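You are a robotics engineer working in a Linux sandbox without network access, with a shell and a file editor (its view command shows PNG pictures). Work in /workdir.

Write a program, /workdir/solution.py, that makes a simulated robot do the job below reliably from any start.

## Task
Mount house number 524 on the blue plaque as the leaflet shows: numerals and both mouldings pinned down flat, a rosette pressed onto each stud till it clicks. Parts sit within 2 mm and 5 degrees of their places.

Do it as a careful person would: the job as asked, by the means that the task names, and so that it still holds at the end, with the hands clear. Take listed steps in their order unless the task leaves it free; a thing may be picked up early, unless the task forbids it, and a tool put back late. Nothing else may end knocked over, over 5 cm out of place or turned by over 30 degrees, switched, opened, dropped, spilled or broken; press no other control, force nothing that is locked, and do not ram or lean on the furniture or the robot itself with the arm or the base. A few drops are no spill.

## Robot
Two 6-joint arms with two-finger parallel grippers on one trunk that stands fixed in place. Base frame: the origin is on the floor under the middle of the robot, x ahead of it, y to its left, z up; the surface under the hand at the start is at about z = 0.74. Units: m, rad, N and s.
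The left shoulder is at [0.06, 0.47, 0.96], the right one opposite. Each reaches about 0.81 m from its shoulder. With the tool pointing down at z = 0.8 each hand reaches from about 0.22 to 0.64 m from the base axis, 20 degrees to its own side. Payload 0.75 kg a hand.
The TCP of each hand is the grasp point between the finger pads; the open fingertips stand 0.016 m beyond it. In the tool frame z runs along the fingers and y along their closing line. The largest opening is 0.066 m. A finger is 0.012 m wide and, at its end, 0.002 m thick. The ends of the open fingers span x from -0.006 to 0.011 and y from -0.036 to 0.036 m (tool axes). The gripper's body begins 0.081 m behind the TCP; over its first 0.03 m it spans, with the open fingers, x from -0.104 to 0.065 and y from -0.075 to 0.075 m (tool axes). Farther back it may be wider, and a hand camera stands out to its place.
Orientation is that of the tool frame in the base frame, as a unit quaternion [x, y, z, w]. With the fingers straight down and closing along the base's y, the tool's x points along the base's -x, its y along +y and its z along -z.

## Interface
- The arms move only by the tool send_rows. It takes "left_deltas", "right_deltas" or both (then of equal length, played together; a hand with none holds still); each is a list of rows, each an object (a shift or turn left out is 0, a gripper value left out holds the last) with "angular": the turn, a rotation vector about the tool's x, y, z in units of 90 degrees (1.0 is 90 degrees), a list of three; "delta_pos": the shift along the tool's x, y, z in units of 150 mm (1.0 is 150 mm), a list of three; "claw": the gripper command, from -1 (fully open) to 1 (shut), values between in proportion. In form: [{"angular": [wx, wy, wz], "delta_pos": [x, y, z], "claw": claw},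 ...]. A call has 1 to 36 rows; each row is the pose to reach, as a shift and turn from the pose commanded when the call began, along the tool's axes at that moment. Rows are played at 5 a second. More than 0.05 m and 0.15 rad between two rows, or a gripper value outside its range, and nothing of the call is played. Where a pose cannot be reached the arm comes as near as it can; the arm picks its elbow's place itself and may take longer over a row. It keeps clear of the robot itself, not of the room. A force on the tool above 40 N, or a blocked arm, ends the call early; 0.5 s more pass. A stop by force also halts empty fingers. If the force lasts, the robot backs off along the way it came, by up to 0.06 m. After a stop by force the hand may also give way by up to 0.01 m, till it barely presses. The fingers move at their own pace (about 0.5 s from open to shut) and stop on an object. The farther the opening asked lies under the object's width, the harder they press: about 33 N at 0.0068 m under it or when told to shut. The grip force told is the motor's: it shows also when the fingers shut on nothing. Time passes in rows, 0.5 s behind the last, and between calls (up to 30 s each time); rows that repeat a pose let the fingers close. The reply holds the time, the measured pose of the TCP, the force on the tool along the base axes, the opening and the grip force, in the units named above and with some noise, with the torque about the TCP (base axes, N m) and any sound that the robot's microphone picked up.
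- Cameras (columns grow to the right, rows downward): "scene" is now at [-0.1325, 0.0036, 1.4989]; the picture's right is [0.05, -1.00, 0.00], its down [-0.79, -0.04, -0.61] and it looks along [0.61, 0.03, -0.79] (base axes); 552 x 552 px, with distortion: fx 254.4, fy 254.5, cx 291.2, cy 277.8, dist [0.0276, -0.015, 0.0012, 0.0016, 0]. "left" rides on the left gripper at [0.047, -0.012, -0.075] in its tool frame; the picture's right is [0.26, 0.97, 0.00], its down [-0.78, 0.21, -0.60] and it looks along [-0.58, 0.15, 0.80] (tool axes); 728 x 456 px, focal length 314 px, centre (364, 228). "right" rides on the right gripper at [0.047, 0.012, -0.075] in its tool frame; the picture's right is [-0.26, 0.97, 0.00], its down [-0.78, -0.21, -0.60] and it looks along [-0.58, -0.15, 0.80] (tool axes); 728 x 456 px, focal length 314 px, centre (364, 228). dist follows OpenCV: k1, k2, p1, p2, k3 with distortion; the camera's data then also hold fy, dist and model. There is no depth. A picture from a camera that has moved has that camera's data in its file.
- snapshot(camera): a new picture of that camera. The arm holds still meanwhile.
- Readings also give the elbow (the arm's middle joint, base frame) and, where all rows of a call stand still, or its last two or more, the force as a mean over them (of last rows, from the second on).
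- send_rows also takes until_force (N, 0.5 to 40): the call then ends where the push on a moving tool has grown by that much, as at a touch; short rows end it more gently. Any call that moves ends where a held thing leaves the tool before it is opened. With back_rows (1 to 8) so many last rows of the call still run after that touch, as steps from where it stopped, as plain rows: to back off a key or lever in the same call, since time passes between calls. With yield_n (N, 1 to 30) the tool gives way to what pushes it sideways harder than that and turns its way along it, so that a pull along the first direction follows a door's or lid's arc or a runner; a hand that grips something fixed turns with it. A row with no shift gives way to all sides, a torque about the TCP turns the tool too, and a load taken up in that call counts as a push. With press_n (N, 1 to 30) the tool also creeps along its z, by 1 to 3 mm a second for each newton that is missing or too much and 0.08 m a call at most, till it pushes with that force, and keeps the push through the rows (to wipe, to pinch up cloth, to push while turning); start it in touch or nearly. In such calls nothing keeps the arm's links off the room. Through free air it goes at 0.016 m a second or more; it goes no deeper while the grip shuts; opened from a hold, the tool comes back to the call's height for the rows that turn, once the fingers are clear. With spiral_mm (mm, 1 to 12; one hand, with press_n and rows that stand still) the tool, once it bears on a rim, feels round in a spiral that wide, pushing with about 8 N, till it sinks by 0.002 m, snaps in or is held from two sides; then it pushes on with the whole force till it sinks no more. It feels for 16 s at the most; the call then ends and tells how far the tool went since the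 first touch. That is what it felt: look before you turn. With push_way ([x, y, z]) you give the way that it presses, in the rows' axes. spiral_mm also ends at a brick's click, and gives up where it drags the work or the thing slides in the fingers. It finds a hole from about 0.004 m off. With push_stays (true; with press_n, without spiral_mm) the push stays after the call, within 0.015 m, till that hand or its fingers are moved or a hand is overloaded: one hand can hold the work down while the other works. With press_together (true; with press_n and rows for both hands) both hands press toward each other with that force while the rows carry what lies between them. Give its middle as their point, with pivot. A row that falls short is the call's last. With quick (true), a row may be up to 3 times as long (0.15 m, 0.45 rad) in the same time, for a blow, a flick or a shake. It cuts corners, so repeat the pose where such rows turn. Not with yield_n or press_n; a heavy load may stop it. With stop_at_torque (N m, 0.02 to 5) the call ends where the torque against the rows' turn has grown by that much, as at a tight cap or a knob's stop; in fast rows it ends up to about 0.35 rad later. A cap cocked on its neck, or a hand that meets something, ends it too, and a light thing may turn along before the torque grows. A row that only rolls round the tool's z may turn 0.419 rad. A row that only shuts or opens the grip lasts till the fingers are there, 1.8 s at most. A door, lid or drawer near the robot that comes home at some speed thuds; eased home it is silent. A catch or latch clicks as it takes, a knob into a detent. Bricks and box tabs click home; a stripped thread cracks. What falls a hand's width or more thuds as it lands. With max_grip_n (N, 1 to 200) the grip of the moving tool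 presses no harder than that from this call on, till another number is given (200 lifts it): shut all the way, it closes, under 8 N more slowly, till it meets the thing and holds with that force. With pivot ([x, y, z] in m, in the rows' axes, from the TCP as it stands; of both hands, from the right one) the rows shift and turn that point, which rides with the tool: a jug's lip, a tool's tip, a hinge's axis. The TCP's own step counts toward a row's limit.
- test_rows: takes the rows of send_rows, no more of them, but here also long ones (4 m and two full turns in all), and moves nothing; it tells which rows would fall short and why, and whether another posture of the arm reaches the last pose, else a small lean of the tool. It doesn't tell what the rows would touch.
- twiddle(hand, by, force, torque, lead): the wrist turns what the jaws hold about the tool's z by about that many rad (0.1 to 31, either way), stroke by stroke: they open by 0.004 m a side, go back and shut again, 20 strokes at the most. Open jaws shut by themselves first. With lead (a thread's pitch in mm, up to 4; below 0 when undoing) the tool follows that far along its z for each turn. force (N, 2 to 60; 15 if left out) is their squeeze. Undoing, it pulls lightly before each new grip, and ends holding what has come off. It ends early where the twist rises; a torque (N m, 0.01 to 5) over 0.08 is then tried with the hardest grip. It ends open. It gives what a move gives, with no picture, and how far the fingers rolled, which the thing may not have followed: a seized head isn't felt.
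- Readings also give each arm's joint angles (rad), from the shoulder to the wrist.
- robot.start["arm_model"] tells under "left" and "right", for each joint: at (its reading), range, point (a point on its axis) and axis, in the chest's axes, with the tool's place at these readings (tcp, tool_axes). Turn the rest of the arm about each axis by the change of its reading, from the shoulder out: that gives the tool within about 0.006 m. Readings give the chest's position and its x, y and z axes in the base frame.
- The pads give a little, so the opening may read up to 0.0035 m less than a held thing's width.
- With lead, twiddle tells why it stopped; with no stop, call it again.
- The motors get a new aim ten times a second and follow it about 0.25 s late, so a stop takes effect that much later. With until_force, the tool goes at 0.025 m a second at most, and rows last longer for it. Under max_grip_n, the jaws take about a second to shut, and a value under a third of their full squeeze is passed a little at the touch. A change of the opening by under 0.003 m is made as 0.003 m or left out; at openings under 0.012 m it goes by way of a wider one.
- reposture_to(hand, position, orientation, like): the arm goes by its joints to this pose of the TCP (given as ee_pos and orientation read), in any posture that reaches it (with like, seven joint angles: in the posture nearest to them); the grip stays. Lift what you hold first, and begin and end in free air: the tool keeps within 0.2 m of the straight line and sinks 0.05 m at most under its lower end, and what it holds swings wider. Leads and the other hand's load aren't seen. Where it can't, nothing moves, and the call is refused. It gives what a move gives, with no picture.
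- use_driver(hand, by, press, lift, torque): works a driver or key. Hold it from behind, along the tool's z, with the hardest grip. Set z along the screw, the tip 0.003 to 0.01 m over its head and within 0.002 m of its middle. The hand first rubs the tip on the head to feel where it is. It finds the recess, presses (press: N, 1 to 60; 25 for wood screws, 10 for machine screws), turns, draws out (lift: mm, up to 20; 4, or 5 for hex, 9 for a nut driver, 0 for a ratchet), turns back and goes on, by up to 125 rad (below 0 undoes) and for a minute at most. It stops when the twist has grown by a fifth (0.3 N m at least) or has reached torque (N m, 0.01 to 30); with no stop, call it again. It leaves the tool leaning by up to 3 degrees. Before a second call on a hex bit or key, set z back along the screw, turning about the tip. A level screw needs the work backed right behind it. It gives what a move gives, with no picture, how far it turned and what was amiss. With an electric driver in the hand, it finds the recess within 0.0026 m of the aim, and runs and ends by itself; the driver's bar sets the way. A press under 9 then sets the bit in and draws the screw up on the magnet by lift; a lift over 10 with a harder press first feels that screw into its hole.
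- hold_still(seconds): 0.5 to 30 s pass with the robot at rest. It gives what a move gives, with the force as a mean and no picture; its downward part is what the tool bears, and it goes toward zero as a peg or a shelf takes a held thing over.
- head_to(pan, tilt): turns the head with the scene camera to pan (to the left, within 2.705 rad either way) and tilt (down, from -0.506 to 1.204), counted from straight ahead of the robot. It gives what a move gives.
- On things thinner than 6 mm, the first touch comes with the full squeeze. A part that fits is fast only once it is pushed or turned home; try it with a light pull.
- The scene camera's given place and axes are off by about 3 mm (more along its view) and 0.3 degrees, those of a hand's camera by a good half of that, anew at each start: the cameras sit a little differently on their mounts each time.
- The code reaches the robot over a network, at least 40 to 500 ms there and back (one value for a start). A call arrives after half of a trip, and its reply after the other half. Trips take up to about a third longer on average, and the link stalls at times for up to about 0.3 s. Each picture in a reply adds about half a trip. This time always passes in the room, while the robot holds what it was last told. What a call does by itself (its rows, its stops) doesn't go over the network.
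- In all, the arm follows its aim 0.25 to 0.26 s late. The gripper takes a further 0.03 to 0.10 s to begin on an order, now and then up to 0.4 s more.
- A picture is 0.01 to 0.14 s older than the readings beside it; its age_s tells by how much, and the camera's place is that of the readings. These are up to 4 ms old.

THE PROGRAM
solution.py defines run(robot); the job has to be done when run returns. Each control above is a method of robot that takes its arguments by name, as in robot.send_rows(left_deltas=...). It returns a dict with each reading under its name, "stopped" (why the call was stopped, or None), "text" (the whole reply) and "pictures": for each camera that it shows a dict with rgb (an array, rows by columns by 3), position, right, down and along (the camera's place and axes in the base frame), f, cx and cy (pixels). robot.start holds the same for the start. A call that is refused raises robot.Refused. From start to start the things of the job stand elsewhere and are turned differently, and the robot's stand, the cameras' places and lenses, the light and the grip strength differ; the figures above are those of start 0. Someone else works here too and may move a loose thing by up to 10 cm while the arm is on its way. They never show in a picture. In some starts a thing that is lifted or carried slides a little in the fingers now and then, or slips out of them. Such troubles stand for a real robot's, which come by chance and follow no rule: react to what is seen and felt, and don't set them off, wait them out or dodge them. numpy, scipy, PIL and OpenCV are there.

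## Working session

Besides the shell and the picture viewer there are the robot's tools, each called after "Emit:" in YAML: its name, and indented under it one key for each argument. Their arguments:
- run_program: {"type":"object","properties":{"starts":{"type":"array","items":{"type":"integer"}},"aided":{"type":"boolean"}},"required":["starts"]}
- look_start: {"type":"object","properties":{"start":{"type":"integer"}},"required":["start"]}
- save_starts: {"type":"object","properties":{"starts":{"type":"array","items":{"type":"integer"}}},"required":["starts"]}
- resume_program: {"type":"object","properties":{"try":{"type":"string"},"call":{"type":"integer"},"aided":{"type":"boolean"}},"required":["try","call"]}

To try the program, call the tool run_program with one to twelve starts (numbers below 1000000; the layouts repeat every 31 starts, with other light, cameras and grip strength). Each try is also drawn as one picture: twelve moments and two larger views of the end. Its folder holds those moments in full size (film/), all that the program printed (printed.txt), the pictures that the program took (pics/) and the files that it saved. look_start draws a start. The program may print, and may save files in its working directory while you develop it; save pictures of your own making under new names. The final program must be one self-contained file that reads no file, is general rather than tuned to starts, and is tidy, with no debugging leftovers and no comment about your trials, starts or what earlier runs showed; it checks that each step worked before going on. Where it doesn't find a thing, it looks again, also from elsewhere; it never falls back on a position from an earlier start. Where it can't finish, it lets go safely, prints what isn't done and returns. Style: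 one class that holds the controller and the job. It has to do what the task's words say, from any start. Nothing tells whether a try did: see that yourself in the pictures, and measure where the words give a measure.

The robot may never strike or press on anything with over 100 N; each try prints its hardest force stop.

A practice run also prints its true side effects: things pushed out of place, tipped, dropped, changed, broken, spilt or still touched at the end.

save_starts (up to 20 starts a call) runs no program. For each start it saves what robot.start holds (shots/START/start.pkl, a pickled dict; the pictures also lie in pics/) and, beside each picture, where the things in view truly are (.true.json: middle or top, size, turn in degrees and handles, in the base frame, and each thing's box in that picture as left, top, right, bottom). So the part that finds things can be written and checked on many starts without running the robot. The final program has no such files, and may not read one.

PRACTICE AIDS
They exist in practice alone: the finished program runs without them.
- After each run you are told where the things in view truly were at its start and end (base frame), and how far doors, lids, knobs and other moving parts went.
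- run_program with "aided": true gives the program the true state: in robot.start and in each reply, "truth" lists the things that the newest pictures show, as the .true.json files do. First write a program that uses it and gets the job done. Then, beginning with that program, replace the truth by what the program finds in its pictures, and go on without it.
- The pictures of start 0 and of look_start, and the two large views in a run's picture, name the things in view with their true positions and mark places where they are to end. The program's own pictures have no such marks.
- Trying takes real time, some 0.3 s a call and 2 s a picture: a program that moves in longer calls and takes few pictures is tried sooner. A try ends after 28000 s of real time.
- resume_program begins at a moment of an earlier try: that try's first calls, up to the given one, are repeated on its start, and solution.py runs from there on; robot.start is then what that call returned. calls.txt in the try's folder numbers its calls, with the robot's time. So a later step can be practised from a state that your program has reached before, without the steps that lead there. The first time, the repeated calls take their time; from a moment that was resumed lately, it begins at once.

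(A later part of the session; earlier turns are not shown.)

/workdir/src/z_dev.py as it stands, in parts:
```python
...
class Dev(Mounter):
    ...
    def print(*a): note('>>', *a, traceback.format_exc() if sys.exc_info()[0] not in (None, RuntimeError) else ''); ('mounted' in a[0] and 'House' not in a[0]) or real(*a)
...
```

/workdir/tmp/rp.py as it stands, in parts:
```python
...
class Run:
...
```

```bash
cd /workdir; sed -n 1,290p src/d_job.py
```

```text
    # ------------------------------------------------------------------ drawing the plaque within reach

    def clearance_map(self, extra):
        """A function that tells how far points on the table lie from the trays, the robot's base and a further spot."""
        cell, corner = 5 * MM, np.array([0.0, -0.9])
        free = np.zeros((361, 201), np.uint8)
        free[:, int(TABLE_FREE[0] / cell):int(TABLE_FREE[1] / cell)] = 1
        things = [carry(frame, at_height(TRAYS[hand].outline, 0))[:, :2] for hand, frame in self.trays.items()]
        for outline in things + [extra]:
            cv2.fillConvexPoly(free, cv2.convexHull(np.round((outline - corner) / cell).astype(np.int32)), 0)
        distance = (cv2.distanceTransform(free, cv2.DIST_L2, 3) - cv2.distanceTransform(1 - free, cv2.DIST_L2, 3)) * cell
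        return lambda points: self.sample(distance, (points[..., :2] - corner) / cell)

    @staticmethod
    def dragged(plaques, studs, shifts):
        """Where plaques end when each is drawn by a stud, about which it is free to turn."""
        places, yaws = carry(plaques, studs[:, None])[:, 0], heading(plaques)
        bearing, radius = np.arctan2(studs[:, 1], studs[:, 0]), np.linalg.norm(studs, axis=1)
        for _ in range(12):
            across = np.cos(yaws + bearing) * shifts[:, 1] - np.sin(yaws + bearing) * shifts[:, 0]
            yaws = yaws + across / 12 * radius / (radius ** 2 + DRAG_RADIUS ** 2)
        return flat(*(places + shifts).T, yaws) @ flat(*(-studs).T, 0)

    @staticmethod
    def poking(arm, point, lean=None):
        """Tool pose that faces away from the shoulder with the fingertips at a point, leaning as little as it can."""
        away = (point - arm.shoulder)[:2]
        if lean is None:
            lean = np.arcsin(np.clip((np.linalg.norm(away) - 0.565) / 0.216, 0, 0.65))
        return pointing(point, np.arctan2(away[1], away[0]), lean)

    def strokes(self, plaques, clearance):
        """All strokes that may follow some poses of the plaque: whence, arm, stud, shift, outcome and cost; or None."""
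        arms, studs = list(self.arms.values()), self.uncovered(STUDS)
        shifts = np.vstack([at_height(circle(length), 0) for length in (0.04, 0.08, 0.12, 0.17, 0.23)])
        whence, arm, stud, shift = np.indices((len(plaques), len(arms), len(studs), len(shifts))).reshape(4, -1)
        start = carry(plaques, studs)[whence, stud]
        ends = np.array([start, start + shifts[shift]])
        reach = np.linalg.norm((ends - np.array([each.shoulder for each in arms])[arm])[..., :2], axis=2)
        able = (reach.max(0) < 0.64) & (reach.min(0) > 0.36) & (ends[..., 0].min(0) > TABLE_FREE[0] + 0.055)
        if not able.any():
            return None
        whence, arm, stud, shift = whence[able], arm[able], studs[stud[able]], shifts[shift[able]]
        cost = 1 + 3 * np.linalg.norm(shift, axis=1) + (np.maximum(reach.max(0)[able] - 0.57, 0) / 0.06) ** 2
        margin = np.minimum(clearance(carry(plaques, RIM)).min(1), 0.02)[whence]
        for share in (0.25, 0.5, 0.75, 1):
            outcome = self.dragged(plaques[whence], stud, share * shift)
            cost += (np.maximum(margin - clearance(carry(outcome, RIM)).min(1), 0) / 0.012) ** 2
        return whence, [arms[i] for i in arm], stud, shift, outcome, cost

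    def placing_strain(self, step, plaques, tools):
        """Strain of placing a part, for each pose of the plaque, each tool pose on the part and each way round."""
        seats = step.seat @ flat(0, 0, 0, step.part.turns)
        return self.strain(self.arms[step.part.hand], plaques[:, None, None] @ (seats @ tools[:, None]))

    def hardship(self, step, lying, plaques):
        """For poses of the plaque: the strain of a step, and that of the later steps of the same arm."""
        def least(later, picking):
            tools = later.part.grips
            if later.part.snaps:
                tools, picking = tools[:len(LEANS[3:])], picking.reshape(-1, len(LEANS[3:])).min(0)
            return (self.placing_strain(later, plaques, tools).min(2) + picking).min(1)

        picking = self.strain(self.arms[step.part.hand], lying @ step.part.grips)
        picking -= picking.min()
        rest = [np.minimum(least(later, np.zeros(len(later.part.grips))), 4) for later in self.steps
                if later is not step and not later.done and later.part.hand == step.part.hand]
        away = self.distance(self.arms[step.part.hand], plaques @ step.seat)
        return np.minimum(least(step, picking), 8 + 20 * away), sum(rest)

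    def plan_stroke(self, step, lying):
        """The first of up to two strokes that ease the coming steps most, or None if the plaque lies well enough."""
        plaques = self.plaque()[None]
        now, later = self.hardship(step, lying, plaques)
        if now[0] < 1.2 or not len(self.uncovered(STUDS)):
            return None
        clearance = self.clearance_map(carry(lying, step.part.body)[:, :2])
        best, choice, spent, firsts = (2 * now + later)[0] - 0.3, None, np.zeros(1), None
        for _ in range(2):
            strokes = self.strokes(plaques, clearance)
            if not strokes:
                break
            whence, arms, studs, shifts, plaques, cost = strokes
            firsts = [firsts[i] for i in whence] if firsts else list(zip(arms, studs, shifts))
            now, later = self.hardship(step, lying, plaques)
            spent = spent[whence] + cost
            total = spent + 2 * now + later
            if total.min() < best:
                best, choice = total.min(), firsts[total.argmin()]
            keep = np.argsort(total)[:30]
            plaques, spent, firsts = plaques[keep], spent[keep], [firsts[i] for i in keep]
        return choice

    def drag(self, arm, stud, shift):
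        """Draws the plaque over the table by a stud."""
        if not arm.calibrated:
            self.calibrate(arm)
        start = carry(self.plaque(), stud)
        lean = max(np.arccos(-self.poking(arm, point)[2, 2]) for point in (start, start + shift))

        def at(height, share=0.0):
            return self.poking(arm, carry(self.plaque(), stud) + share * shift + (0, 0, height + 5 * MM * np.sin(lean)), lean)

        self.travel(arm, at(0.035))
        if not self.sight_plaque(self.look(arm.hand)):
            self.find_plaque(arm)
            if np.linalg.norm(carry(self.plaque(), stud) - start) > 0.01:
                return
            self.travel(arm, at(0.035))
        self.move(arm, at(0.014), stride=0.004, ease=True, learn=True, opening=0.028)
        self.creep(arm, at(-2 * MM), learn=False)
        self.sink_to(arm, at(1 * MM))
        self.set_fingers(arm, 0)
        before = self.true_tool(arm)
        try:
            if abs(self.gap(arm) - STUD_WIDTH) > 2 * MM:
                raise RuntimeError("the stud was missed")
            count = int(np.ceil(np.linalg.norm(shift) / 0.02))
            self.move(arm, *[at(-3 * MM, share) for share in np.arange(1, count + 1) / count], stride=0.008)
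            self.relax(arm)
        finally:
            went = (carry(self.true_tool(arm), TIP) - carry(before, TIP)) * (1, 1, 0)
            self.reset_plaque(self.dragged(self.plaque()[None], stud[None], went[None])[0], 0.006, 0.08)
        self.set_fingers(arm, 0.028)
        self.find_plaque(arm)

    # ------------------------------------------------------------------ finding and taking a part

    def refine(self, view, part, frame, spread, reaches=(14, 10, 7, 5, 3, 2, 2)):
        """Fits a part that lies at about a pose; the result's spread serves as that of the next look."""
        found = self.fit([(view, part.shape, np.eye(4))], inverse(view.camera) @ frame, spread, reaches)
        if part.other_shape and found.support < (0.8 if part is MOULDING else 0.55):
            other = self.fit([(view, part.other_shape, np.eye(4))], inverse(view.camera) @ frame, spread, reaches)
            found = other if other.support > found.support + 0.15 else found
        found.spread = np.linalg.inv(np.linalg.inv(spread) + found.info / 6) + doubt(0.7, 0.25)
        return found

    def is_on_plaque(self, frame):
        return np.all(np.abs(carry(inverse(self.plaque()), frame[:3, 3])[:2]) < BOARD.max(0))

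    def is_spoken_for(self, frame):
        """Whether a place is that of a mounted part or of the hanger."""
        place = carry(inverse(self.plaque()), frame[:3, 3])
        taken = [(step.seat, step.part.shape.outline) for step in self.steps if step.done] + [(pose(HANGER), circle(0.008))]
        return any(np.all(np.abs(place - seat[:3, 3])[:2] < np.abs(outline).max(0) + 8 * MM) for seat, outline in taken)

    def spot(self, view, part, middle, half):
        """A loose part around a place in a view, or None. Of several that are plain, it is the one hardest to reach."""
        radius = np.linalg.norm(part.shape.outline, axis=1).max()
        yaws = np.arange(0, 2 * np.pi / len(part.turns), 4 * MM / radius)
        eye, sunk, finds = view.camera[:3, 3], 4 * MM * (part.shape.solid is not None), []
        for score, frame in self.search(view, (*middle[:2], part.rest - sunk), (half, half), part.shape, 2 * MM, yaws, 7):
            ray = unit(eye - frame[:3, 3])
            higher = pose(ray / ray[2] * (FACE - TRAY_FLOOR)) @ frame
            frame = raised(higher if self.is_on_plaque(higher) else frame, sunk)
            if score < 0.5 or frame[0, 3] > TABLE_FREE[1] + 0.07 or self.is_spoken_for(frame):
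                continue
            for tilt in part.tilts:
                guess = frame @ pose(turn=(0, tilt, 0))
                depth = np.r_[ray @ guess[:3, :3], 0, 0, 0] * 8 * MM
                spread = doubt((4, 4, 1), (3, 3, 4) if part.shape.solid is None else (0.5, 0.5, 2)) + np.outer(depth, depth)
                found = self.refine(view, part, guess, spread, (8, 6, 4, 3, 2, 2))
                found.rank = score + found.support - 0.1 * bool(tilt)
                if found.support > 0.6:
                    finds.append(found)
        best = max(finds, key=lambda found: found.rank, default=None)
        rivals = [found for found in finds if part.snaps and found.support > 0.85 and found.rank > best.rank - 0.25]
        return max(rivals, key=lambda found: self.distance(view.arm, found.frame), default=best)

    def locate(self, arm, step):
        """Looks for a step's part: first where it was last seen and in its tray, then all over the arm's side."""
        x, y = np.meshgrid(np.arange(0.24, 0.78, 0.03), np.arange(-0.3, 0.7, 0.03) * np.sign(arm.shoulder[1]))
        places = np.c_[x.ravel(), y.ravel(), np.full(x.size, step.part.rest)]
        in_tray = np.all(np.abs(carry(inverse(self.trays[arm.hand]), places))[:, :2] < TRAYS[arm.hand].outline[2], axis=1)
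        worth = 1.0 + 20 * in_tray
        if step.last_seen is not None:
            worth += 100 * np.exp(-(np.linalg.norm((places - step.last_seen)[:, :2], axis=1) / 0.07) ** 2)
        for attempt in range(14):
            yaws = np.array([-25, 0, 25] if attempt < 3 else range(0, 360, 45)) * DEG
            self.travel(arm, self.vantage(arm, places, worth, (0.16, 0.19, 0.13)[attempt % 3], yaws))
            view = self.look(arm.hand)
            found = self.spot(view, step.part, carry(view.camera, np.array([0, -0.03, 0.28])), 0.28)
            if found:
                return found
            worth *= 1 - 0.85 * self.clarity(self.without_fingers(view, FULL_OPEN - 0.016), view.camera[None], places)[0]
        raise RuntimeError("the part is not to be found")

    def choose_grip(self, arm, step, lying):
        """The tool's pose on the part that is easiest both for taking and for placing it; after setbacks, another easy one."""
        tools = step.part.grips
        cost = self.strain(arm, lying @ tools) + self.placing_strain(step, self.plaque()[None], tools)[0].min(1)
        cost += 0.3 * step.setbacks * np.random.default_rng(step.setbacks).random(len(cost))
        for best in np.argsort(cost)[:np.isfinite(cost).sum()]:
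            if all(self.posture(arm, raised(lying @ tools[best], height)) is not None for height in (0, 0.06)):
                return tools[best]
        raise RuntimeError("no grip reaches both the part and its place")

    def peek(self, arm, part, lying, grip):
        """A pose over a part, turned as for gripping it, from which all of it shows."""
        back, height = (grid.ravel() for grid in np.meshgrid(np.arange(0, 0.17, 0.015), (0.035, 0.06, 0.09)))
        tool = lying @ grip
        along = unit(tool[:2, 0])
        tools = flat(back * along[0], back * along[1], height, 0) @ tool
        shown = (self.clarity(self.blank_view(arm), tools @ arm.mount, carry(lying, 1.15 * part.body)) > 0).mean(1)
        order = np.argsort(back + 2 * height - 2 * shown + 0.02 * self.strain(arm, tools))
        return next((tools[i] for i in order if self.posture(arm, tools[i]) is not None), raised(tool, 0.035))

    def levelled(self, frame):
        """A measured pose, set level if it is nearly so."""
        return flat(*frame[:3, 3], heading(frame)) if frame[2, 2] > np.cos(4 * DEG) else frame

    def pick(self, arm, step, found):
        """Closes in on a part, looking twice more, takes it and lifts it."""
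        part = step.part
        grip = self.choose_grip(arm, step, self.levelled(found.frame))
        self.travel(arm, self.peek(arm, part, self.levelled(found.frame), grip))
        view, rough = self.look(arm.hand), found
        found = self.refine(view, part, rough.frame, rough.spread + doubt(2, 0.4))
        if found.support < 0.7 or found.sides.min() < 2:
            found = self.spot(view, part, rough.frame[:3, 3], 0.16)
            if not found or found.sides.min() < 2:
                raise RuntimeError("the part is no longer where it was")
            turns = found.frame @ flat(0, 0, 0, part.turns)
            found.frame = turns[np.abs(wrap(heading(turns) - heading(rough.frame))).argmin()]
            if np.linalg.norm(twist(inverse(rough.frame) @ found.frame) * [1, 1, 1, 0.1, 0.1, 0.1]) > 0.02:
                return found
        step.last_seen = found.frame[:3, 3]
        self.move(arm, raised(self.levelled(found.frame) @ grip, 0.034), stride=0.012)
        self.move(arm, raised(self.levelled(found.frame) @ grip, 0.02), stride=0.003, ease=True, learn=True)
        found = self.refine(self.look(arm.hand), part, found.frame, found.spread)
        if found.support < 0.6:
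            raise RuntimeError("the part is no longer where it was")
        lying = self.levelled(found.frame)
        self.move(arm, lying @ grip, stride=0.003, ease=True, learn=True, opening=part.openings[int(self.is_on_plaque(lying))])
        self.sink_to(arm, lying @ grip)
        self.set_fingers(arm, 0)
        if abs(self.gap(arm) - part.width) > 3.5 * MM:
            raise RuntimeError("the grip missed the part")
        miss = twist(inverse(self.true_tool(arm)) @ lying @ grip) * [1, 0, 1, 0, 1, 0]
        held = nudged(np.eye(4), miss) @ inverse(grip)
        arm.load = SimpleNamespace(part=part, held=held, taken=held, origin=lying, unseen=0, setbacks=0)
        self.rise(arm)
        self.check_load(self.look(arm.hand))
        return None

    def check_load(self, view):
        """Measures how the part sits in the fingers; it may have slid between the pads."""
        arm = view.arm
        load, part = arm.load, arm.load.part
        if self.gap(arm) < part.width / 2:
            raise RuntimeError("the part has slipped out of the fingers")

        def attempt(start, millimetres, degrees):
            spread = doubt(millimetres, degrees, inverse(start) @ pose(TIP - (0, 0, 3 * MM)))
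            return self.refine(view, part, self.true_tool(arm, view.q) @ start, spread)

        def merit(found):
            return found.support + 0.15 * (found.sides[:2].max() >= 2)

        found = attempt(load.taken, *part.loose)
        if merit(found) < 0.95:
            starts = [pose(TIP + (x * MM, 0, z * MM), (0, turn * DEG, 0)) @ pose(-TIP) @ load.taken
                      for x, z in ((0, 0), (-6, 0), (6, 0), (0, 4), (0, -4)) for turn in (0, -7, 7, -16, 16)]
            slid = max((attempt(start, *part.loose) for start in starts), key=merit)
            if slid.support > 0.55 and merit(slid) > merit(found) + 0.1:
                found, load.taken = slid, arm.mount @ slid.seen
        if found.support > 0.45:
            load.held, load.unseen = arm.mount @ found.seen, 0
            return
        load.unseen += 1
        if load.unseen >= 3:
            raise RuntimeError("the part cannot be made out in the fingers")

    # ------------------------------------------------------------------ setting a part in

    def holding_at(self, arm, seat, height, offset=(0, 0), yaw=0.0):
        """The tool's pose that has its load so high above a seat on the plaque."""
        return self.plaque() @ seat @ flat(*offset, height, yaw) @ inverse(arm.load.held)

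    def pin_heights(self, seat, part, frame):
        """How far the pins of a part at a pose stand above where they are when it is seated."""
        return (carry(inverse(self.plaque() @ seat) @ frame, part.pins) - part.pins)[:, 2]

    def load_height(self, arm, seat):
        return self.pin_heights(seat, arm.load.part, self.true_tool(arm) @ arm.load.held)

    def watch(self, arm, seat=None):
        """Measures the load in the fingers and the plaque under it; tells whether the plaque was seen."""
        view = self.look(arm.hand)
        self.check_load(view)
```

```bash
cd /workdir; sed -n 290,560p src/d_job.py; cat src/z_dev.py; cat mk.sh
```

```text
        self.check_load(view)
        seen = self.sight_plaque(view)
        if seen and seat is not None and arm.load.part is MOULDING and self.load_height(arm, seat).mean() > 6.5 * MM:
            self.measure_standing(view)
        return seen

    def lower(self, arm, seat, offset, *aims):
        """Lowers the load to one height over its seat after the other, till it stands on something; returns its height."""
        for aim in aims:
            self.creep(arm, self.holding_at(arm, seat, aim, offset), learn=False)
            height = self.load_height(arm, seat).mean()
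            if height > aim + 3 * MM:
                break
        return height

    def wiggle(self, arm, seat, offset, height):
        """Turns and shifts a part that stands on its pins to and fro under a light push, so that they find their holes."""
        pins = arm.load.part.pins
        line = (pins[1] - pins[0])[:2]
        phases = np.linspace(0, 1, 25)[1:]
        self.move(arm, *[self.holding_at(arm, seat, height, offset + 2 * MM * np.sin(2 * np.pi * phase) * unit(line),
                                         5 * MM / np.linalg.norm(line) * np.sin(6 * np.pi * phase)) for phase in phases], force=5)

    def measure_standing(self, view):
        """Only one end of a held moulding shows. Standing on both pins it is level, which tells how far it has slid."""
        load = view.arm.load
        frame = self.true_tool(view.arm, view.q) @ load.held
        level = raised(frame @ pose(turn=(0, frame[2, 0], 0)), FACE - load.part.pins[0, 2] - frame[2, 3])
        found = self.refine(view, load.part, level, doubt((8, 0.5, 0.2), (0.3, 0.05, 0.4)))
        if found.support > 0.6 and found.sides[:2].max() >= 2:
            load.taken = load.held = view.arm.mount @ found.seen

    def slip_on(self, arm, seat, offset):
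        """Lowers a rosette over its stud; tells whether it went on or stayed standing on the stud's head."""
        for aim in (4 * MM, 1.5 * MM):
            self.creep(arm, self.holding_at(arm, seat, aim, offset), learn=False)
            place = (inverse(self.plaque() @ seat) @ self.true_tool(arm) @ arm.load.held)[:3, 3]
            if place[2] < 3.5 * MM:
                break
            if place[2] > 5 * MM and np.linalg.norm(place[:2] - offset) > 1.9 * MM:
                return False
        self.follow(arm, [self.joints(arm)], force=5)
        return self.load_height(arm, seat).max() < 4.3 * MM

    def pin_in(self, arm, seat, offset):
        """Lowers a part's pins into their holes, feeling round if it stands on them; tells whether they went in."""
        height = self.lower(arm, seat, offset, 8.5 * MM, 4 * MM, -2 * MM)
        if height > 2.5 * MM:
            self.wiggle(arm, seat, offset, height)
            self.lower(arm, seat, offset, 4 * MM, -2 * MM)
        self.loosen_plaque(1.5 * MM, 0.4 * DEG)
        self.watch(arm, seat)
        return self.load_height(arm, seat).max() < 4.5 * MM

    def engage(self, arm, seat):
        """Brings the load from above its seat into it, with a new aim for each attempt."""
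        part = arm.load.part
        for offset in FEELERS:
            self.move(arm, self.holding_at(arm, seat, part.entry + 0.016), stride=0.004, ease=True, learn=True)
            self.creep(arm, self.holding_at(arm, seat, part.entry + 5 * MM, offset))
            self.watch(arm)
            self.snapped = False
            if (self.slip_on if part.snaps else self.pin_in)(arm, seat, offset):
                return
            self.move(arm, raised(self.true_tool(arm), 0.02), stride=0.004, ease=True)
            self.loosen_plaque(1.5 * MM, 0.4 * DEG)
            self.watch(arm)
        raise RuntimeError("the part did not find its place")

    def place(self, arm, step):
        """Carries the load to its place, sets it in and lets go."""
        for attempt in range(3):
            strain = self.placing_strain(step, self.plaque()[None], inverse(arm.load.held)[None])[0, 0]
            seat = step.seat @ flat(0, 0, 0, step.part.turns[strain.argmin()])
            if self.posture(arm, self.holding_at(arm, seat, 0)) is None:
                self.put_down(arm, step)
                raise RuntimeError("its place is out of reach")
            self.travel(arm, self.holding_at(arm, seat, 0.048))
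            before = self.plaque()
            if self.watch(arm) or attempt == 2:
                break
            self.find_plaque(arm)
            if np.linalg.norm((self.plaque() - before)[:2, 3]) < 4 * MM:
                self.travel(arm, self.holding_at(arm, seat, 0.048))
                break
        self.engage(arm, seat)
        step.last_seen = carry(self.plaque(), step.seat[:3, 3])
        self.let_go(arm)

    def let_go(self, arm):
        self.relax(arm)
        opening, arm.load = arm.load.part.openings[1], None
        self.set_fingers(arm, opening)
        self.loosen_plaque(2 * MM, 0.5 * DEG)
        self.rise(arm)

    def put_down(self, arm, step):
        """Sets the load back where it was taken."""
        goal = arm.load.origin @ inverse(arm.load.held)
        self.travel(arm, raised(goal, 0.028))
        self.creep(arm, raised(goal, 0.014))
        self.creep(arm, raised(goal, 0.002), learn=False)
        step.last_seen = arm.load.origin[:3, 3]
        self.let_go(arm)

    def press(self, arm, step):
        """Presses a rosette that sits on its stud with the shut fingertips till it snaps."""
        def at(height):
            return self.poking(arm, carry(self.plaque(), step.seat[:3, 3]) + (0, 0, height))

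        self.travel(arm, at(0.045))
        self.sight_plaque(self.look(arm.hand))
        self.move(arm, at(0.014), stride=0.004, ease=True, learn=True, opening=0)
        self.creep(arm, at(2 * MM), learn=False)
        for force in (11, 14, 17):
            if not self.snapped:
                self.follow(arm, [self.joints(arm)], force=force)
        self.relax(arm)
        self.loosen_plaque(2 * MM, 0.5 * DEG)
        self.rise(arm)

    def judge(self, view, step):
        """A step's part at its place in a view (None if it does not show there), and whether it is seated."""
        part, seat = step.part, self.plaque() @ step.seat
        found = self.refine(view, part, seat, doubt((0.7, 0.7, 3), part.rocking))
        if found.support < 0.65 or found.count < 30:
            return None, False
        spots = part.pins * (1, 1, 0)
        misses = carry(inverse(seat) @ found.frame, spots) - spots
        return found, np.all(np.abs(misses) < np.array([2.0, 2.0, 2.0 if part.snaps else 3.0]) * MM)

    def inspect(self, arm, step):
        """Judges a step's place from close by, looking again from elsewhere unless the part is plainly seated."""
        found = None
        for height in (0.07, 0.1, 0.085):
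            points = carry(self.plaque() @ step.seat, step.part.body[::2])
            around = carry(self.plaque(), np.vstack([RINGS, RIM]))
            worth = np.r_[np.full(len(points), 3 / len(points)), np.full(len(around), 1 / len(around))]
            yaws = heading(self.true_tool(arm) @ FINGERS_DOWN) + np.array([-30, 0, 30]) * DEG * (1 + 2 * (height > 0.07))
            self.travel(arm, self.vantage(arm, np.vstack([points, around]), worth, height, yaws))
            view = self.look(arm.hand)
            if not self.sight_plaque(self.without(view, (inverse(view.camera) @ self.plaque() @ step.seat, step.part.body))):
                self.find_plaque(arm)
                continue
            view.camera = self.true_tool(arm, view.q) @ arm.mount
            found, seated = self.judge(view, step)
            if seated or (found and height > 0.07):
                return found, seated
        return found, False

    # ------------------------------------------------------------------ the job

    def fetch(self, arm, step):
        """Finds a step's part, draws the plaque within reach if need be, and takes the part."""
        found, step.found = step.found, None
        for _ in range(4):
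            found = found or self.locate(arm, step)
            step.last_seen = found.frame[:3, 3]
            for _ in range(5):
                stroke = self.plan_stroke(step, self.levelled(found.frame))
                if stroke is None:
                    break
                riding = inverse(self.plaque()) @ found.frame if self.is_on_plaque(found.frame) else None
                self.drag(*stroke)
                found.frame = found.frame if riding is None else self.plaque() @ riding
            found = self.pick(arm, step, found)
            if arm.load:
                return
        raise RuntimeError("the part does not lie still")

    def recover(self, step):
        """After a failed check: lifts the hands, and lays down a part that has failed to go in again and again."""
        for arm in self.arms.values():
            if arm.parked:
                continue
            if arm.load and self.gap(arm) < arm.load.part.width / 2:
                step.last_seen, arm.load = self.true_tool(arm)[:3, 3], None
            self.relax(arm)
            if not arm.load and self.gap(arm) < FULL_OPEN - 0.005:
                self.set_fingers(arm, self.gap(arm) + 0.012)
            self.loosen_plaque(3 * MM, 1 * DEG)
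            self.rise(arm)
            if arm.load:
                arm.load.setbacks += 1
                if arm.load.setbacks >= 2:
                    self.put_down(arm, step)

    def mount(self, step):
        """Does one step of the leaflet and checks it, beginning anew when something fails."""
        arm, troubled = self.arms[step.part.hand], False
        for step.setbacks in range(12):
            try:
                if troubled:
                    troubled = False
                    self.recover(step)
                if not arm.calibrated:
                    self.calibrate(arm)
                if not arm.load:
                    self.fetch(arm, step)
                self.place(arm, step)
                if step.part.snaps and not self.snapped:
                    self.press(arm, step)
                clicked = self.snapped
                step.found, seated = self.inspect(arm, step)
                if seated or (step.part.snaps and clicked and step.found):
                    step.done = True
                    print(f"{step.name}: mounted")
                    return
                print(f"{step.name}: not seated; trying again")
            except self.troubles as trouble:
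                print(f"{step.name}: {trouble}; trying again")
                troubled = True
        raise RuntimeError(f"the {step.name} could not be mounted")

    def next_step(self):
        """The leaflet's next step, or None. Of like parts, whose order is free, it is the one farthest from the arm."""
        waiting = [step for step in self.steps if not step.done]
        return max((step for step in waiting if step.part is waiting[0].part), default=None,
                   key=lambda step: self.distance(self.arms[step.part.hand], self.plaque() @ step.seat))

    def review(self):
        """Looks the finished plaque over, and marks as not done what has come loose since it was mounted."""
        arm = self.arms[self.steps[-1].part.hand]
        view = self.view_plaque(arm, self.plaque(), 0.12)
        seen = self.sight_plaque(view)
        for step in [step for step in self.steps if not (seen and self.judge(view, step)[1])]:
            step.found, seated = self.inspect(arm, step)
            step.done = seated or bool(step.part.snaps and step.found)

    def finish(self, step):
        """Lays down what is still held and takes both hands away."""
        for arm in self.arms.values():
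            try:
                self.recover(step)
                if arm.load:
                    self.put_down(arm, step)
                self.park(arm)
            except self.troubles as trouble:
                print(f"The {arm.hand} hand could not be cleared: {trouble}")

    def work(self):
        step = self.steps[0]
        try:
            for arm in self.arms.values():
                self.calibrate_mount(arm)
            self.calibrate(self.arms["left"], self.survey())
            for _ in range(3):
                while self.next_step():
                    step = self.next_step()
                    self.mount(step)
                self.review()
                if not self.next_step():
                    break
        except self.troubles as trouble:
            print(f"Stopped: {trouble}")
        self.finish(step)
        missing = [step.name for step in self.steps if not step.done]
        print("Not done: " + ", ".join(missing) if missing else "House number 524 is mounted.")


def run(robot):
    Mounter(robot).work()

# ---- development harness
import pickle, traceback, sys, time
np.set_printoptions(suppress=True, linewidth=220, legacy='1.25')
class Proxy:
    def __init__(s, robot):
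        s.r = robot; s.start = robot.start; s.Refused = robot.Refused; s.log = [('start', {}, s.strip(robot.start), None)]; s.m = None; s.truth = robot.start.get('truth')
    def strip(s, r):
        r = dict(r)
        if r.get('pictures'): r['pictures'] = {c: {k: v for k, v in p.items() if k != 'rgb'} for c, p in r['pictures'].items()}
        return r
    def __getattr__(s, name):
        def call(**kw):
            m = s.m
            st = m and dict(state=m.state.copy(), spread=m.spread.copy(), done=[x.done for x in m.steps], trays=dict(m.trays), step=getattr(m, 'cur', None),
                            arms={h: dict(command=a.command.copy(), play=a.play.copy(), bias=a.bias.copy(), load=a.load and {k: v for k, v in vars(a.load).items() if k != 'part'}) for h, a in m.arms.items()})
            r = getattr(s.r, name)(**kw)
            if r.get('truth'): s.truth = r['truth']
            s.log.append((name, kw, s.strip(r), st))
            ex = [l for l in r.get('text', '').split('\n') if l.startswith(('heard', 'stopped'))]
            if ex: note('!!', ex)
            return r
        return call
LOG = []; P = None
def note(*a): LOG.append(f'{len(P.log) - 1:4d} ' + ' '.join(str(x) for x in a))
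def mm(T): return np.r_[twist(T)[:3] / MM, twist(T)[3:] / DEG].round(1)
def brief(f): return f and f'sup {f.support:.2f} n {f.count} sides {f.sides} {mm(f.frame)}'
class Dev(Mounter):
    def mount(m, step):
        m.cur = [x is step for x in m.steps].index(True); note('=====', step.name, 't', m.now['t']); return super().mount(step)
    def survey(m):
        f = super().survey(); note('survey', mm(f)[[0, 1, 5]], {h: mm(t)[[0, 1, 5]] for h, t in m.trays.items()}); return f
    def measure_plaque(m, v):
        f = super().measure_plaque(v); note('  plaque', v.arm.hand[0], f and f'rings {f.rings} sup {f.support:.2f} n {f.count} d {mm(inverse(f.guess) @ f.seen)} at {mm(f.frame)[[0, 1, 5]]}'); return f
    def spot(m, *a):
        f = super().spot(*a); note('  spot', brief(f)); return f
    def refine(m, view, part, frame, spread, *a):
        f = super().refine(view, part, frame, spread, *a)
        if sys._getframe(1).f_code.co_name in ('pick', 'judge'): note('  refine', sys._getframe(1).f_code.co_name, brief(f), 'd', mm(inverse(frame) @ f.frame))
        m.lastfit = f; m.fits = getattr(m, "fits", [])[-40:] + [f]; return f
    def drag(m, arm, stud, shift):
        note('drag', arm.hand, stud[:2], shift[:2].round(3), 'expect', mm(m.dragged(m.plaque()[None], stud[None], shift[None])[0])[[0, 1, 5]]); super().drag(arm, stud, shift)
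    def choose_grip(m, arm, step, lying):
        g = super().choose_grip(arm, step, lying); note('grip lean', round(np.arccos(-g[2, 2]) / DEG), 'strain', m.strain(arm, lying @ g).round(2), m.placing_strain(step, m.plaque()[None], g[None]).min().round(2)); m.g = g; return g
    def check_load(m, v):
        m.fits = []; super().check_load(v); l = v.arm.load; f = next((f for f in m.fits if np.allclose(v.arm.mount @ f.seen, l.held)), None); note('  load', f and f'sup {f.support:.2f} {f.sides}', mm(pose(-TIP) @ l.held @ m.g @ pose(TIP)), 'gap', m.gap(v.arm))
    def creep(m, arm, goal, learn=True):
        super().creep(arm, goal, learn); T = m.true_tool(arm)
        if arm.load and getattr(m, 'seat', None) is not None: note('    creep aim', mm(inverse(m.plaque() @ m.seat) @ goal @ arm.load.held)[:3], 'at', mm(inverse(m.plaque() @ m.seat) @ T @ arm.load.held), 'F', m.push(arm))
        else: note('    creep err', ((carry(T, TIP) - carry(goal, TIP)) / MM).round(1), 'F', m.push(arm))
    def engage(m, arm, seat):
        m.seat = seat
        try: super().engage(arm, seat)
        finally: m.seat = None
    def wiggle(m, arm, seat, *a):
        super().wiggle(arm, seat, *a); note('    wiggle at', mm(inverse(m.plaque() @ seat) @ m.true_tool(arm) @ arm.load.held), 'F', m.push(arm))
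    def press(m, *a):
        note('press'); super().press(*a)
    def follow(m, arm, path, **k):
        super().follow(arm, path, **k)
        if k.get('force', 0) and len(path) == 1: note('    bear', k['force'], 'F', m.now[arm.hand + '_contact_force'], 'at', mm(inverse(m.plaque() @ m.steps[m.cur].seat) @ m.true_tool(arm) @ (arm.load.held if arm.load else pose(TIP)))[:3])
    def measure_standing(m, v):
        super().measure_standing(v); note('  standing', f'sup {m.lastfit.support:.2f} {m.lastfit.sides}', mm(pose(-TIP) @ v.arm.load.held @ m.g @ pose(TIP)))
    def review(m): note('===== review t', m.now['t']); super().review()
    def sink_to(m, arm, goal):
        e = lambda: ((carry(m.true_tool(arm), TIP) - carry(goal, TIP)) / MM).round(1); a = e(); super().sink_to(arm, goal); note('    sink', a, e())
    def get_in_step(m, arm): note('in step', arm.hand, arm.in_step); super().get_in_step(arm)
    def put_down(m, *a): note('put down'); super().put_down(*a)
    def recover(m, step): note('recover'); super().recover(step)
def run(robot):
    global P, print
    P = Proxy(robot); m = globals().get('Ex', Dev)(P); P.m = m; real = print
    def print(*a): note('>>', *a, traceback.format_exc() if sys.exc_info()[0] not in (None, RuntimeError) else ''); ('mounted' in a[0] and 'House' not in a[0]) or real(*a)
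    try: m.work()
    except Exception: real(traceback.format_exc()); note(traceback.format_exc())
    open('notes.txt', 'w').write('\n'.join(LOG) + '\n'); pickle.dump(P.log, open('log.pkl', 'wb'))
#!/bin/bash
# mk.sh [final | extra files]
cd /workdir; cat src/a_head.py src/b_arm.py src/c_see.py src/d_job.py > main.py
if [ "$1" = final ]; then cp main.py solution.py; else cat main.py src/z_dev.py "$@" > solution.py; fi
python3 -c "import ast;ast.parse(open('solution.py').read())"; python3 -m pyflakes main.py 2>/dev/null
```

```bash
cd /workdir; for s in 13 30 14 4 15 16; do echo "--- $s"; grep -E ">>|!!|drag |review|put down" runs/028_start$s/notes.txt | grep -v ": mounted" | cut -c1-200; done; ls runs/028_start13
```

```text
--- 13
  15 drag left [ 0.14  -0.046] [-0.031  0.116] expect [ 418.7   66.8 -178. ]
 119 drag left [ 0.14  -0.046] [ 0.085 -0.147] expect [ 509.5  -27.9 -155.9]
 133 drag right [0.14  0.046] [-0.104 -0.06 ] expect [ 404.2  -97.  -159.6]
 155 !! ['stopped in row 9 (right hand): the held thing left the tool; the commanded pose is now the measured one']
 155 >> lower moulding: stopped in row 9 (right hand): the held thing left the tool; the commanded pose is now the measured one; trying again 
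 212 drag right [-0.14   0.046] [ 0.085 -0.147] expect [ 492.6 -181.2 -178.2]
 225 drag right [0.14  0.046] [-0.085  0.147] expect [406.9 -86.1 158.8]
 231 !! ['stopped in row 1 (right hand): the force on the tool passed its limit at 40 N (the readings are from after the stop); the commanded pose is now the measured one']
 231 >> lower left rosette: stopped in row 1 (right hand): the force on the tool passed its limit at 40 N (the readings are from after the stop); the commanded pose is now the measured one; trying aga
 237 drag right [0.14  0.046] [-0.085  0.147] expect [406.1 -85.4 158.7]
 250 drag right [-0.14   0.046] [-0.02  -0.035] expect [ 413.4 -103.2  155.7]
 303 !! ['heard: snap']
 345 !! ['heard: snap']
 378 !! ['heard: snap']
 412 !! ['heard: snap']
 416 ===== review t 720.8
 425 >> House number 524 is mounted. 
--- 30
  15 drag left [-0.14   0.046] [-0.06   0.222] expect [414.7  87.1  -9.5]
  63 !! ['stopped in row 10 (left hand): the held thing left the tool; the commanded pose is now the measured one']
  63 >> numeral 2: stopped in row 10 (left hand): the held thing left the tool; the commanded pose is now the measured one; trying again 
  96 drag left [-0.14  -0.046] [0.   0.12] expect [419.6 152.4 -26.5]
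 145 drag left [ 0.14  -0.046] [-0.057 -0.057] expect [387.5 112.4 -39.7]
 158 drag right [ 0.14  -0.046] [-0.06  -0.222] expect [388.9 -82.3 -60.6]
 228 >> upper left rosette: the part is no longer where it was; trying again 
 287 !! ['heard: snap']
 348 !! ['heard: snap']
 381 !! ['heard: snap']
 415 !! ['heard: snap']
 419 ===== review t 822.6
 426 >> House number 524 is mounted. 
--- 14
  21 drag right [ 0.14  -0.046] [-0.163  0.163] expect [387.7  93.4 -79.6]
 139 drag left [-0.14   0.046] [-0.   -0.17] expect [378.7 -74.7 -60.7]
 228 drag left [-0.14  -0.046] [-0.021 -0.077] expect [ 369.6 -125.5  -57.3]
 268 !! ['heard: snap']
 306 !! ['heard: snap']
 340 !! ['heard: snap']
 375 !! ['heard: snap']
 379 ===== review t 698.3
 384 >> House number 524 is mounted. 
--- 4
  16 drag left [ 0.14  -0.046] [-0.147  0.085] expect [394.5  95.5 166.2]
 121 drag left [ 0.14  -0.046] [ 0.085 -0.147] expect [ 504.6  -11.9 -177.1]
 135 drag right [0.14  0.046] [-0.085 -0.085] expect [ 406.9  -85.3 -173.4]
 232 !! ['heard: snap']
 264 !! ['heard: snap']
 297 !! ['heard: snap']
 329 !! ['heard: snap']
 333 ===== review t 581.2
 338 >> House number 524 is mounted. 
--- 15
 117 drag left [ 0.14  -0.046] [-0.044 -0.164] expect [ 412.4   25.9 -137.2]
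 131 drag right [0.14  0.046] [-0.   -0.12] expect [ 401.   -83.1 -130.9]
 222 !! ['heard: snap']
 254 !! ['heard: snap']
 287 !! ['heard: snap']
 328 !! ['heard: snap']
 332 ===== review t 573.9
 338 >> House number 524 is mounted. 
--- 16
  15 drag left [0.14  0.046] [-0.08  0.  ] expect [409.7 121.8 141.3]
 118 drag left [0.14  0.046] [ 0.085 -0.147] expect [507.4  32.4 164.9]
 132 drag right [0.14  0.046] [-0.085 -0.147] expect [412.6 -76.  179.7]
 225 !! ['heard: snap']
 258 !! ['heard: snap']
 292 !! ['heard: snap']
 330 !! ['heard: snap']
 334 ===== review t 662.6
 343 >> House number 524 is mounted. 
calls.txt
film
film.png
log.pkl
notes.txt
pics
printed.txt
solution.py
```

```bash
cd /workdir; sed -n '/^ 2[01][0-9] =====/,/^ 26[0-9]/p' runs/028_start13/notes.txt | cut -c1-200 | head -70; sed -n 224,240p runs/028_start13/calls.txt | cut -c1-250
```

```text
 210 ===== lower left rosette t 377.5
 212   spot sup 1.00 n 90 sides [22 24 33 33] [ 652.9 -441.6  754.6   -0.     0.     0. ]
 212 drag right [-0.14   0.046] [ 0.085 -0.147] expect [ 492.6 -181.2 -178.2]
 215   plaque r rings 0 sup 0.96 n 108 d [ 0.7  1.7 -0.2  0.1 -0.  -0.1] at [ 402.4  -92.7 -156. ]
 217     creep err [1.5 0.6 2.4] F 3.6
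 217     sink [ 1.5  0.6 -0.6] [ 1.5  0.6 -0.6]
 225   plaque r rings 0 sup 0.84 n 652 d [ 0.1  0.  -0.2  0.1 -0.   0.2] at [ 480.5 -169.1 -175.5]
 225 drag right [0.14  0.046] [-0.085  0.147] expect [406.9 -86.1 158.8]
 228   plaque r rings 0 sup 0.93 n 763 d [ 0.1 -1.3 -0.1  0.  -0.1 -0. ] at [ 480.5 -167.5 -175.5]
 230     creep err [-0.7 -1.5  1.6] F 16.0
 230     sink [-0.7 -1.5 -1.4] [-0.7 -1.5 -1.4]
 231 !! ['stopped in row 1 (right hand): the force on the tool passed its limit at 40 N (the readings are from after the stop); the commanded pose is now the measured one']
 231 >> lower left rosette: stopped in row 1 (right hand): the force on the tool passed its limit at 40 N (the readings are from after the stop); the commanded pose is now the measured one; trying aga
 231 recover
 234 in step right False
 237   spot sup 1.00 n 90 sides [24 24 33 33] [ 649.5 -442.   754.2    0.    -0.    21.9]
 237 drag right [0.14  0.046] [-0.085  0.147] expect [406.1 -85.4 158.7]
 240   plaque r rings 0 sup 0.92 n 730 d [ 0.  -0.5 -0.2  0.  -0.1 -0.1] at [ 480.  -167.7 -175.7]
 242     creep err [-2.  -1.7  1.5] F 11.3
 242     sink [-2.  -1.7 -1.5] [-2.  -1.7 -1.5]
 250   plaque r rings 0 sup 0.86 n 677 d [ 1.3 -5.5  0.1  0.1  0.1  2.4] at [423.1 -80.9 162.2]
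 250 drag right [-0.14   0.046] [-0.02  -0.035] expect [ 413.4 -103.2  155.7]
 253   plaque r rings 0 sup 0.89 n 206 d [-0.   0.4  0.1 -0.  -0.1 -0. ] at [423.  -81.5 162.1]
 255     creep err [0.8 0.1 2. ] F 6.8
 255     sink [ 0.8  0.1 -1. ] [ 0.8  0.1 -1. ]
 262   plaque r rings 0 sup 0.87 n 644 d [-1.5 -0.7  0.3  0.   0.  -0.4] at [412.4 -97.9 156. ]
224 410.7 s send_rows
225 410.8 s snapshot
226 416.5 s send_rows
227 418.1 s send_rows
228 418.2 s snapshot
229 420.4 s send_rows
230 422.6 s send_rows
231 423.5 s send_rows
232 424.5 s send_rows
233 426.1 s send_rows
234 428.7 s send_rows
235 429.5 s reposture_to
236 433.2 s send_rows
237 433.3 s snapshot
238 438.2 s send_rows
239 439.8 s send_rows
240 439.9 s snapshot
```

View /workdir/runs/028_start13/film.png

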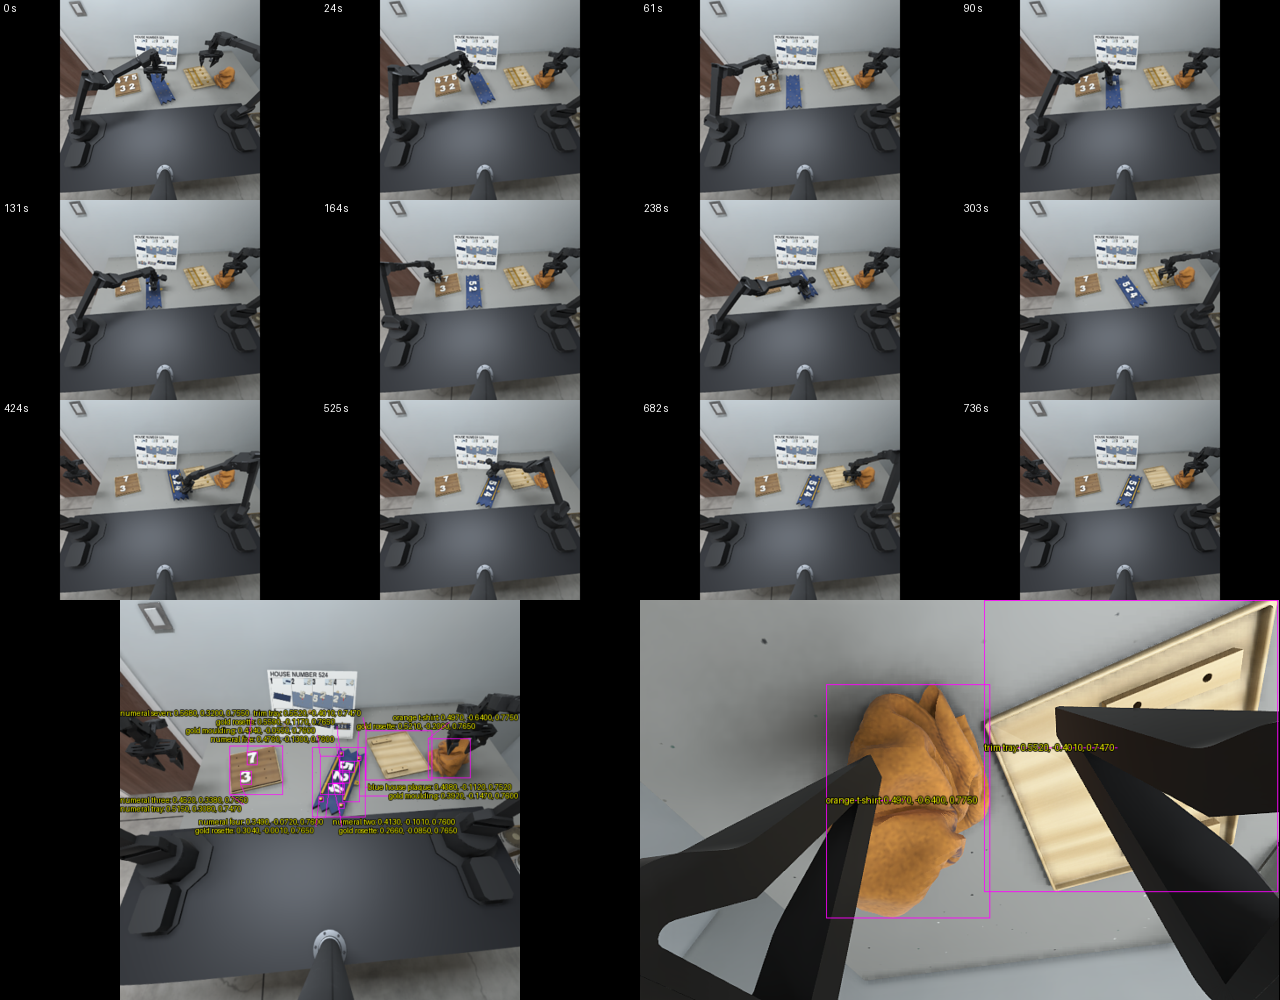

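```bash
cd /workdir/tmp; cat rp.py | head -80; cat > t1.py <<'E'
from rp import *
r=Run(28,13)
for i in range(228,235):
    n,kw,rep,st=r.log[i]
    print(i,n,rep['right_contact_force'],rep['right_ft_torque'],rep['right_ee_pos'],rep['right_finger_gap'],rep['right_grasp_force'])
E
python3 t1.py
```

```text
"""offline access to a run: log, pictures, views"""
import sys, glob, pickle, json, time, os
sys.path.insert(0,'/workdir')
from main import *
np.set_printoptions(suppress=True,linewidth=200,legacy='1.25')
def mm(T): return np.r_[twist(T)[:3] / MM, twist(T)[3:] / DEG].round(2)
class Run:
    def __init__(s,n,start="*"):
        s.dir=glob.glob(f'/workdir/runs/{n:03d}_start{start}')[0]; s.log=pickle.load(open(s.dir+'/log.pkl','rb'))
        s.files={}
        fs=sorted(glob.glob(s.dir+'/pics/*.png'),key=lambda f:int(os.path.basename(f).split('_')[0])); per={c:[f for f in fs if f.endswith(c+'.png')] for c in('left','right','scene')}
        for i,e in enumerate(s.log):
            for c in (e[2].get('pictures') or {}):
                s.files[i,c]=per[c].pop(0)
    def reply(s,i):
        r=dict(s.log[i][2])
        if r.get('pictures'): r['pictures']={c:dict(p,rgb=cv2.imread(s.files[i,c])[:,:,::-1].copy()) for c,p in r['pictures'].items()}
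        return r
    def mounter(s,cls=Mounter):
        m=cls(SimpleNamespace(start=s.reply(0),Refused=KeyError))
        for a in m.arms.values(): m.calibrate_mount(a)
        return m
    def restore(s,m,i):
        st=s.log[i][3]; m.state=st['state'].copy(); m.spread=st['spread'].copy(); m.trays=dict(st['trays'])
        for x,d in zip(m.steps,st['done']): x.done=d
        for h,a in m.arms.items():
            a.command=st['arms'][h]['command']; l=st['arms'][h]['load']
            a.load=l and SimpleNamespace(part=m.steps[st['step']].part,**l)
    def view(s,m,i,restore=True):
        j=i
        while 'left_ee_pos' not in s.log[j][2]: j-=1
        if restore: s.restore(m,i)
        m.now=s.log[j][2]; (c,p),=s.reply(i)['pictures'].items()
        return m.make_view(c,p)
    def snaps(s): return [i for i,e in enumerate(s.log) if e[0]=='snapshot']
def canvas(view,k=1): return cv2.resize(view.rgb.astype('u1'),None,fx=k,fy=k,interpolation=cv2.INTER_CUBIC)
def draw(m,view,seen,sh,im=None,col=(255,0,0),k=1):
    if im is None: im=canvas(view,k)
    P,u,n=m.silhouette(view,seen,sh)
    for a,b in zip(u,n):
        if np.abs(a).max()<2000:
            a=(a+.5)*k-.5; cv2.line(im,tuple((a*16).astype(int)),tuple(((a+b*3)*16).astype(int)),col,1,shift=4)
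    return im
def dots(im,u,col=(0,255,0),k=1,r=2):
    for a in u:
        if np.abs(a).max()<2000: cv2.circle(im,tuple((((a+.5)*k-.5)*16).astype(int)),r*16,col,1,shift=4)
    return im
def crop(view,u,h=40,k=5):
    """enlarged crop and a function that maps pixels into it"""
    u=np.round(u).astype(int); M=np.array([[k,0,-(u[0]-h)*k+(k-1)/2],[0,k,-(u[1]-h)*k+(k-1)/2]],float)
    return cv2.warpAffine(view.rgb.astype('u1'),M,(2*h*k,2*h*k),flags=cv2.INTER_CUBIC),lambda p:p@M[:,:2].T+M[:,2]
def save(ims,cols=2,f='/workdir/tmp/m.png',rot=False):
    ims=[np.ascontiguousarray(np.clip(i,0,255).astype('u1')[::-1,::-1] if rot else np.clip(i,0,255).astype('u1')) for i in ims]
    H=max(i.shape[0] for i in ims); W=max(i.shape[1] for i in ims)
    ims=[cv2.copyMakeBorder(i,0,H-i.shape[0],0,W-i.shape[1],0) for i in ims]
    while len(ims)%cols: ims.append(np.zeros_like(ims[0]))
    cv2.imwrite(f,np.vstack([np.hstack(ims[i:i+cols]) for i in range(0,len(ims),cols)])[:,:,::-1])
def scatter(x,y,c=None,title='',xl=None,yl=None,W=380,H=260,xt=None):
    im=np.full((H,W,3),255,'u1'); xl=xl or (x.min()-1e-9,x.max()+1e-9); yl=yl or (y.min()-1e-9,y.max()+1e-9)
    X=lambda v:int(30+(v-xl[0])/(xl[1]-xl[0])*(W-40)); Y=lambda v:int(H-18-(v-yl[0])/(yl[1]-yl[0])*(H-36))
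    def ticks(l):
        s=10**np.floor(np.log10((l[1]-l[0])/4)); s*=[1,2,5,10][np.searchsorted([1.5,3.5,7.5],(l[1]-l[0])/5/s)]; return [(t,f'{t:g}') for t in np.round(np.arange(np.ceil(l[0]/s),l[1]/s+.01)*s,6)]
    for t,s in xt or ticks(xl): cv2.line(im,(X(t),18),(X(t),H-18),(215,)*3); cv2.putText(im,s,(X(t)-8,H-5),0,.35,(0,0,0))
    for t,s in ticks(yl): cv2.line(im,(30,Y(t)),(W-10,Y(t)),(215,)*3); cv2.putText(im,s,(0,Y(t)+4),0,.35,(0,0,0))
    c=np.zeros(len(x)) if c is None else (c-np.min(c))/max(np.ptp(c),1e-9)
    for a,b,k in zip(x,y,c): cv2.circle(im,(X(a),Y(b)),2,(int(255*k),60,int(255*(1-k))),-1)
    cv2.putText(im,title,(40,12),0,.45,(0,0,0)); return imTraceback (most recent call last):
  File "/workdir/tmp/t1.py", line 5, in <module>
    print(i,n,rep['right_contact_force'],rep['right_ft_torque'],rep['right_ee_pos'],rep['right_finger_gap'],rep['right_grasp_force'])
              ~~~^^^^^^^^^^^^^^^^^^^^^^^
KeyError: 'right_contact_force'
```

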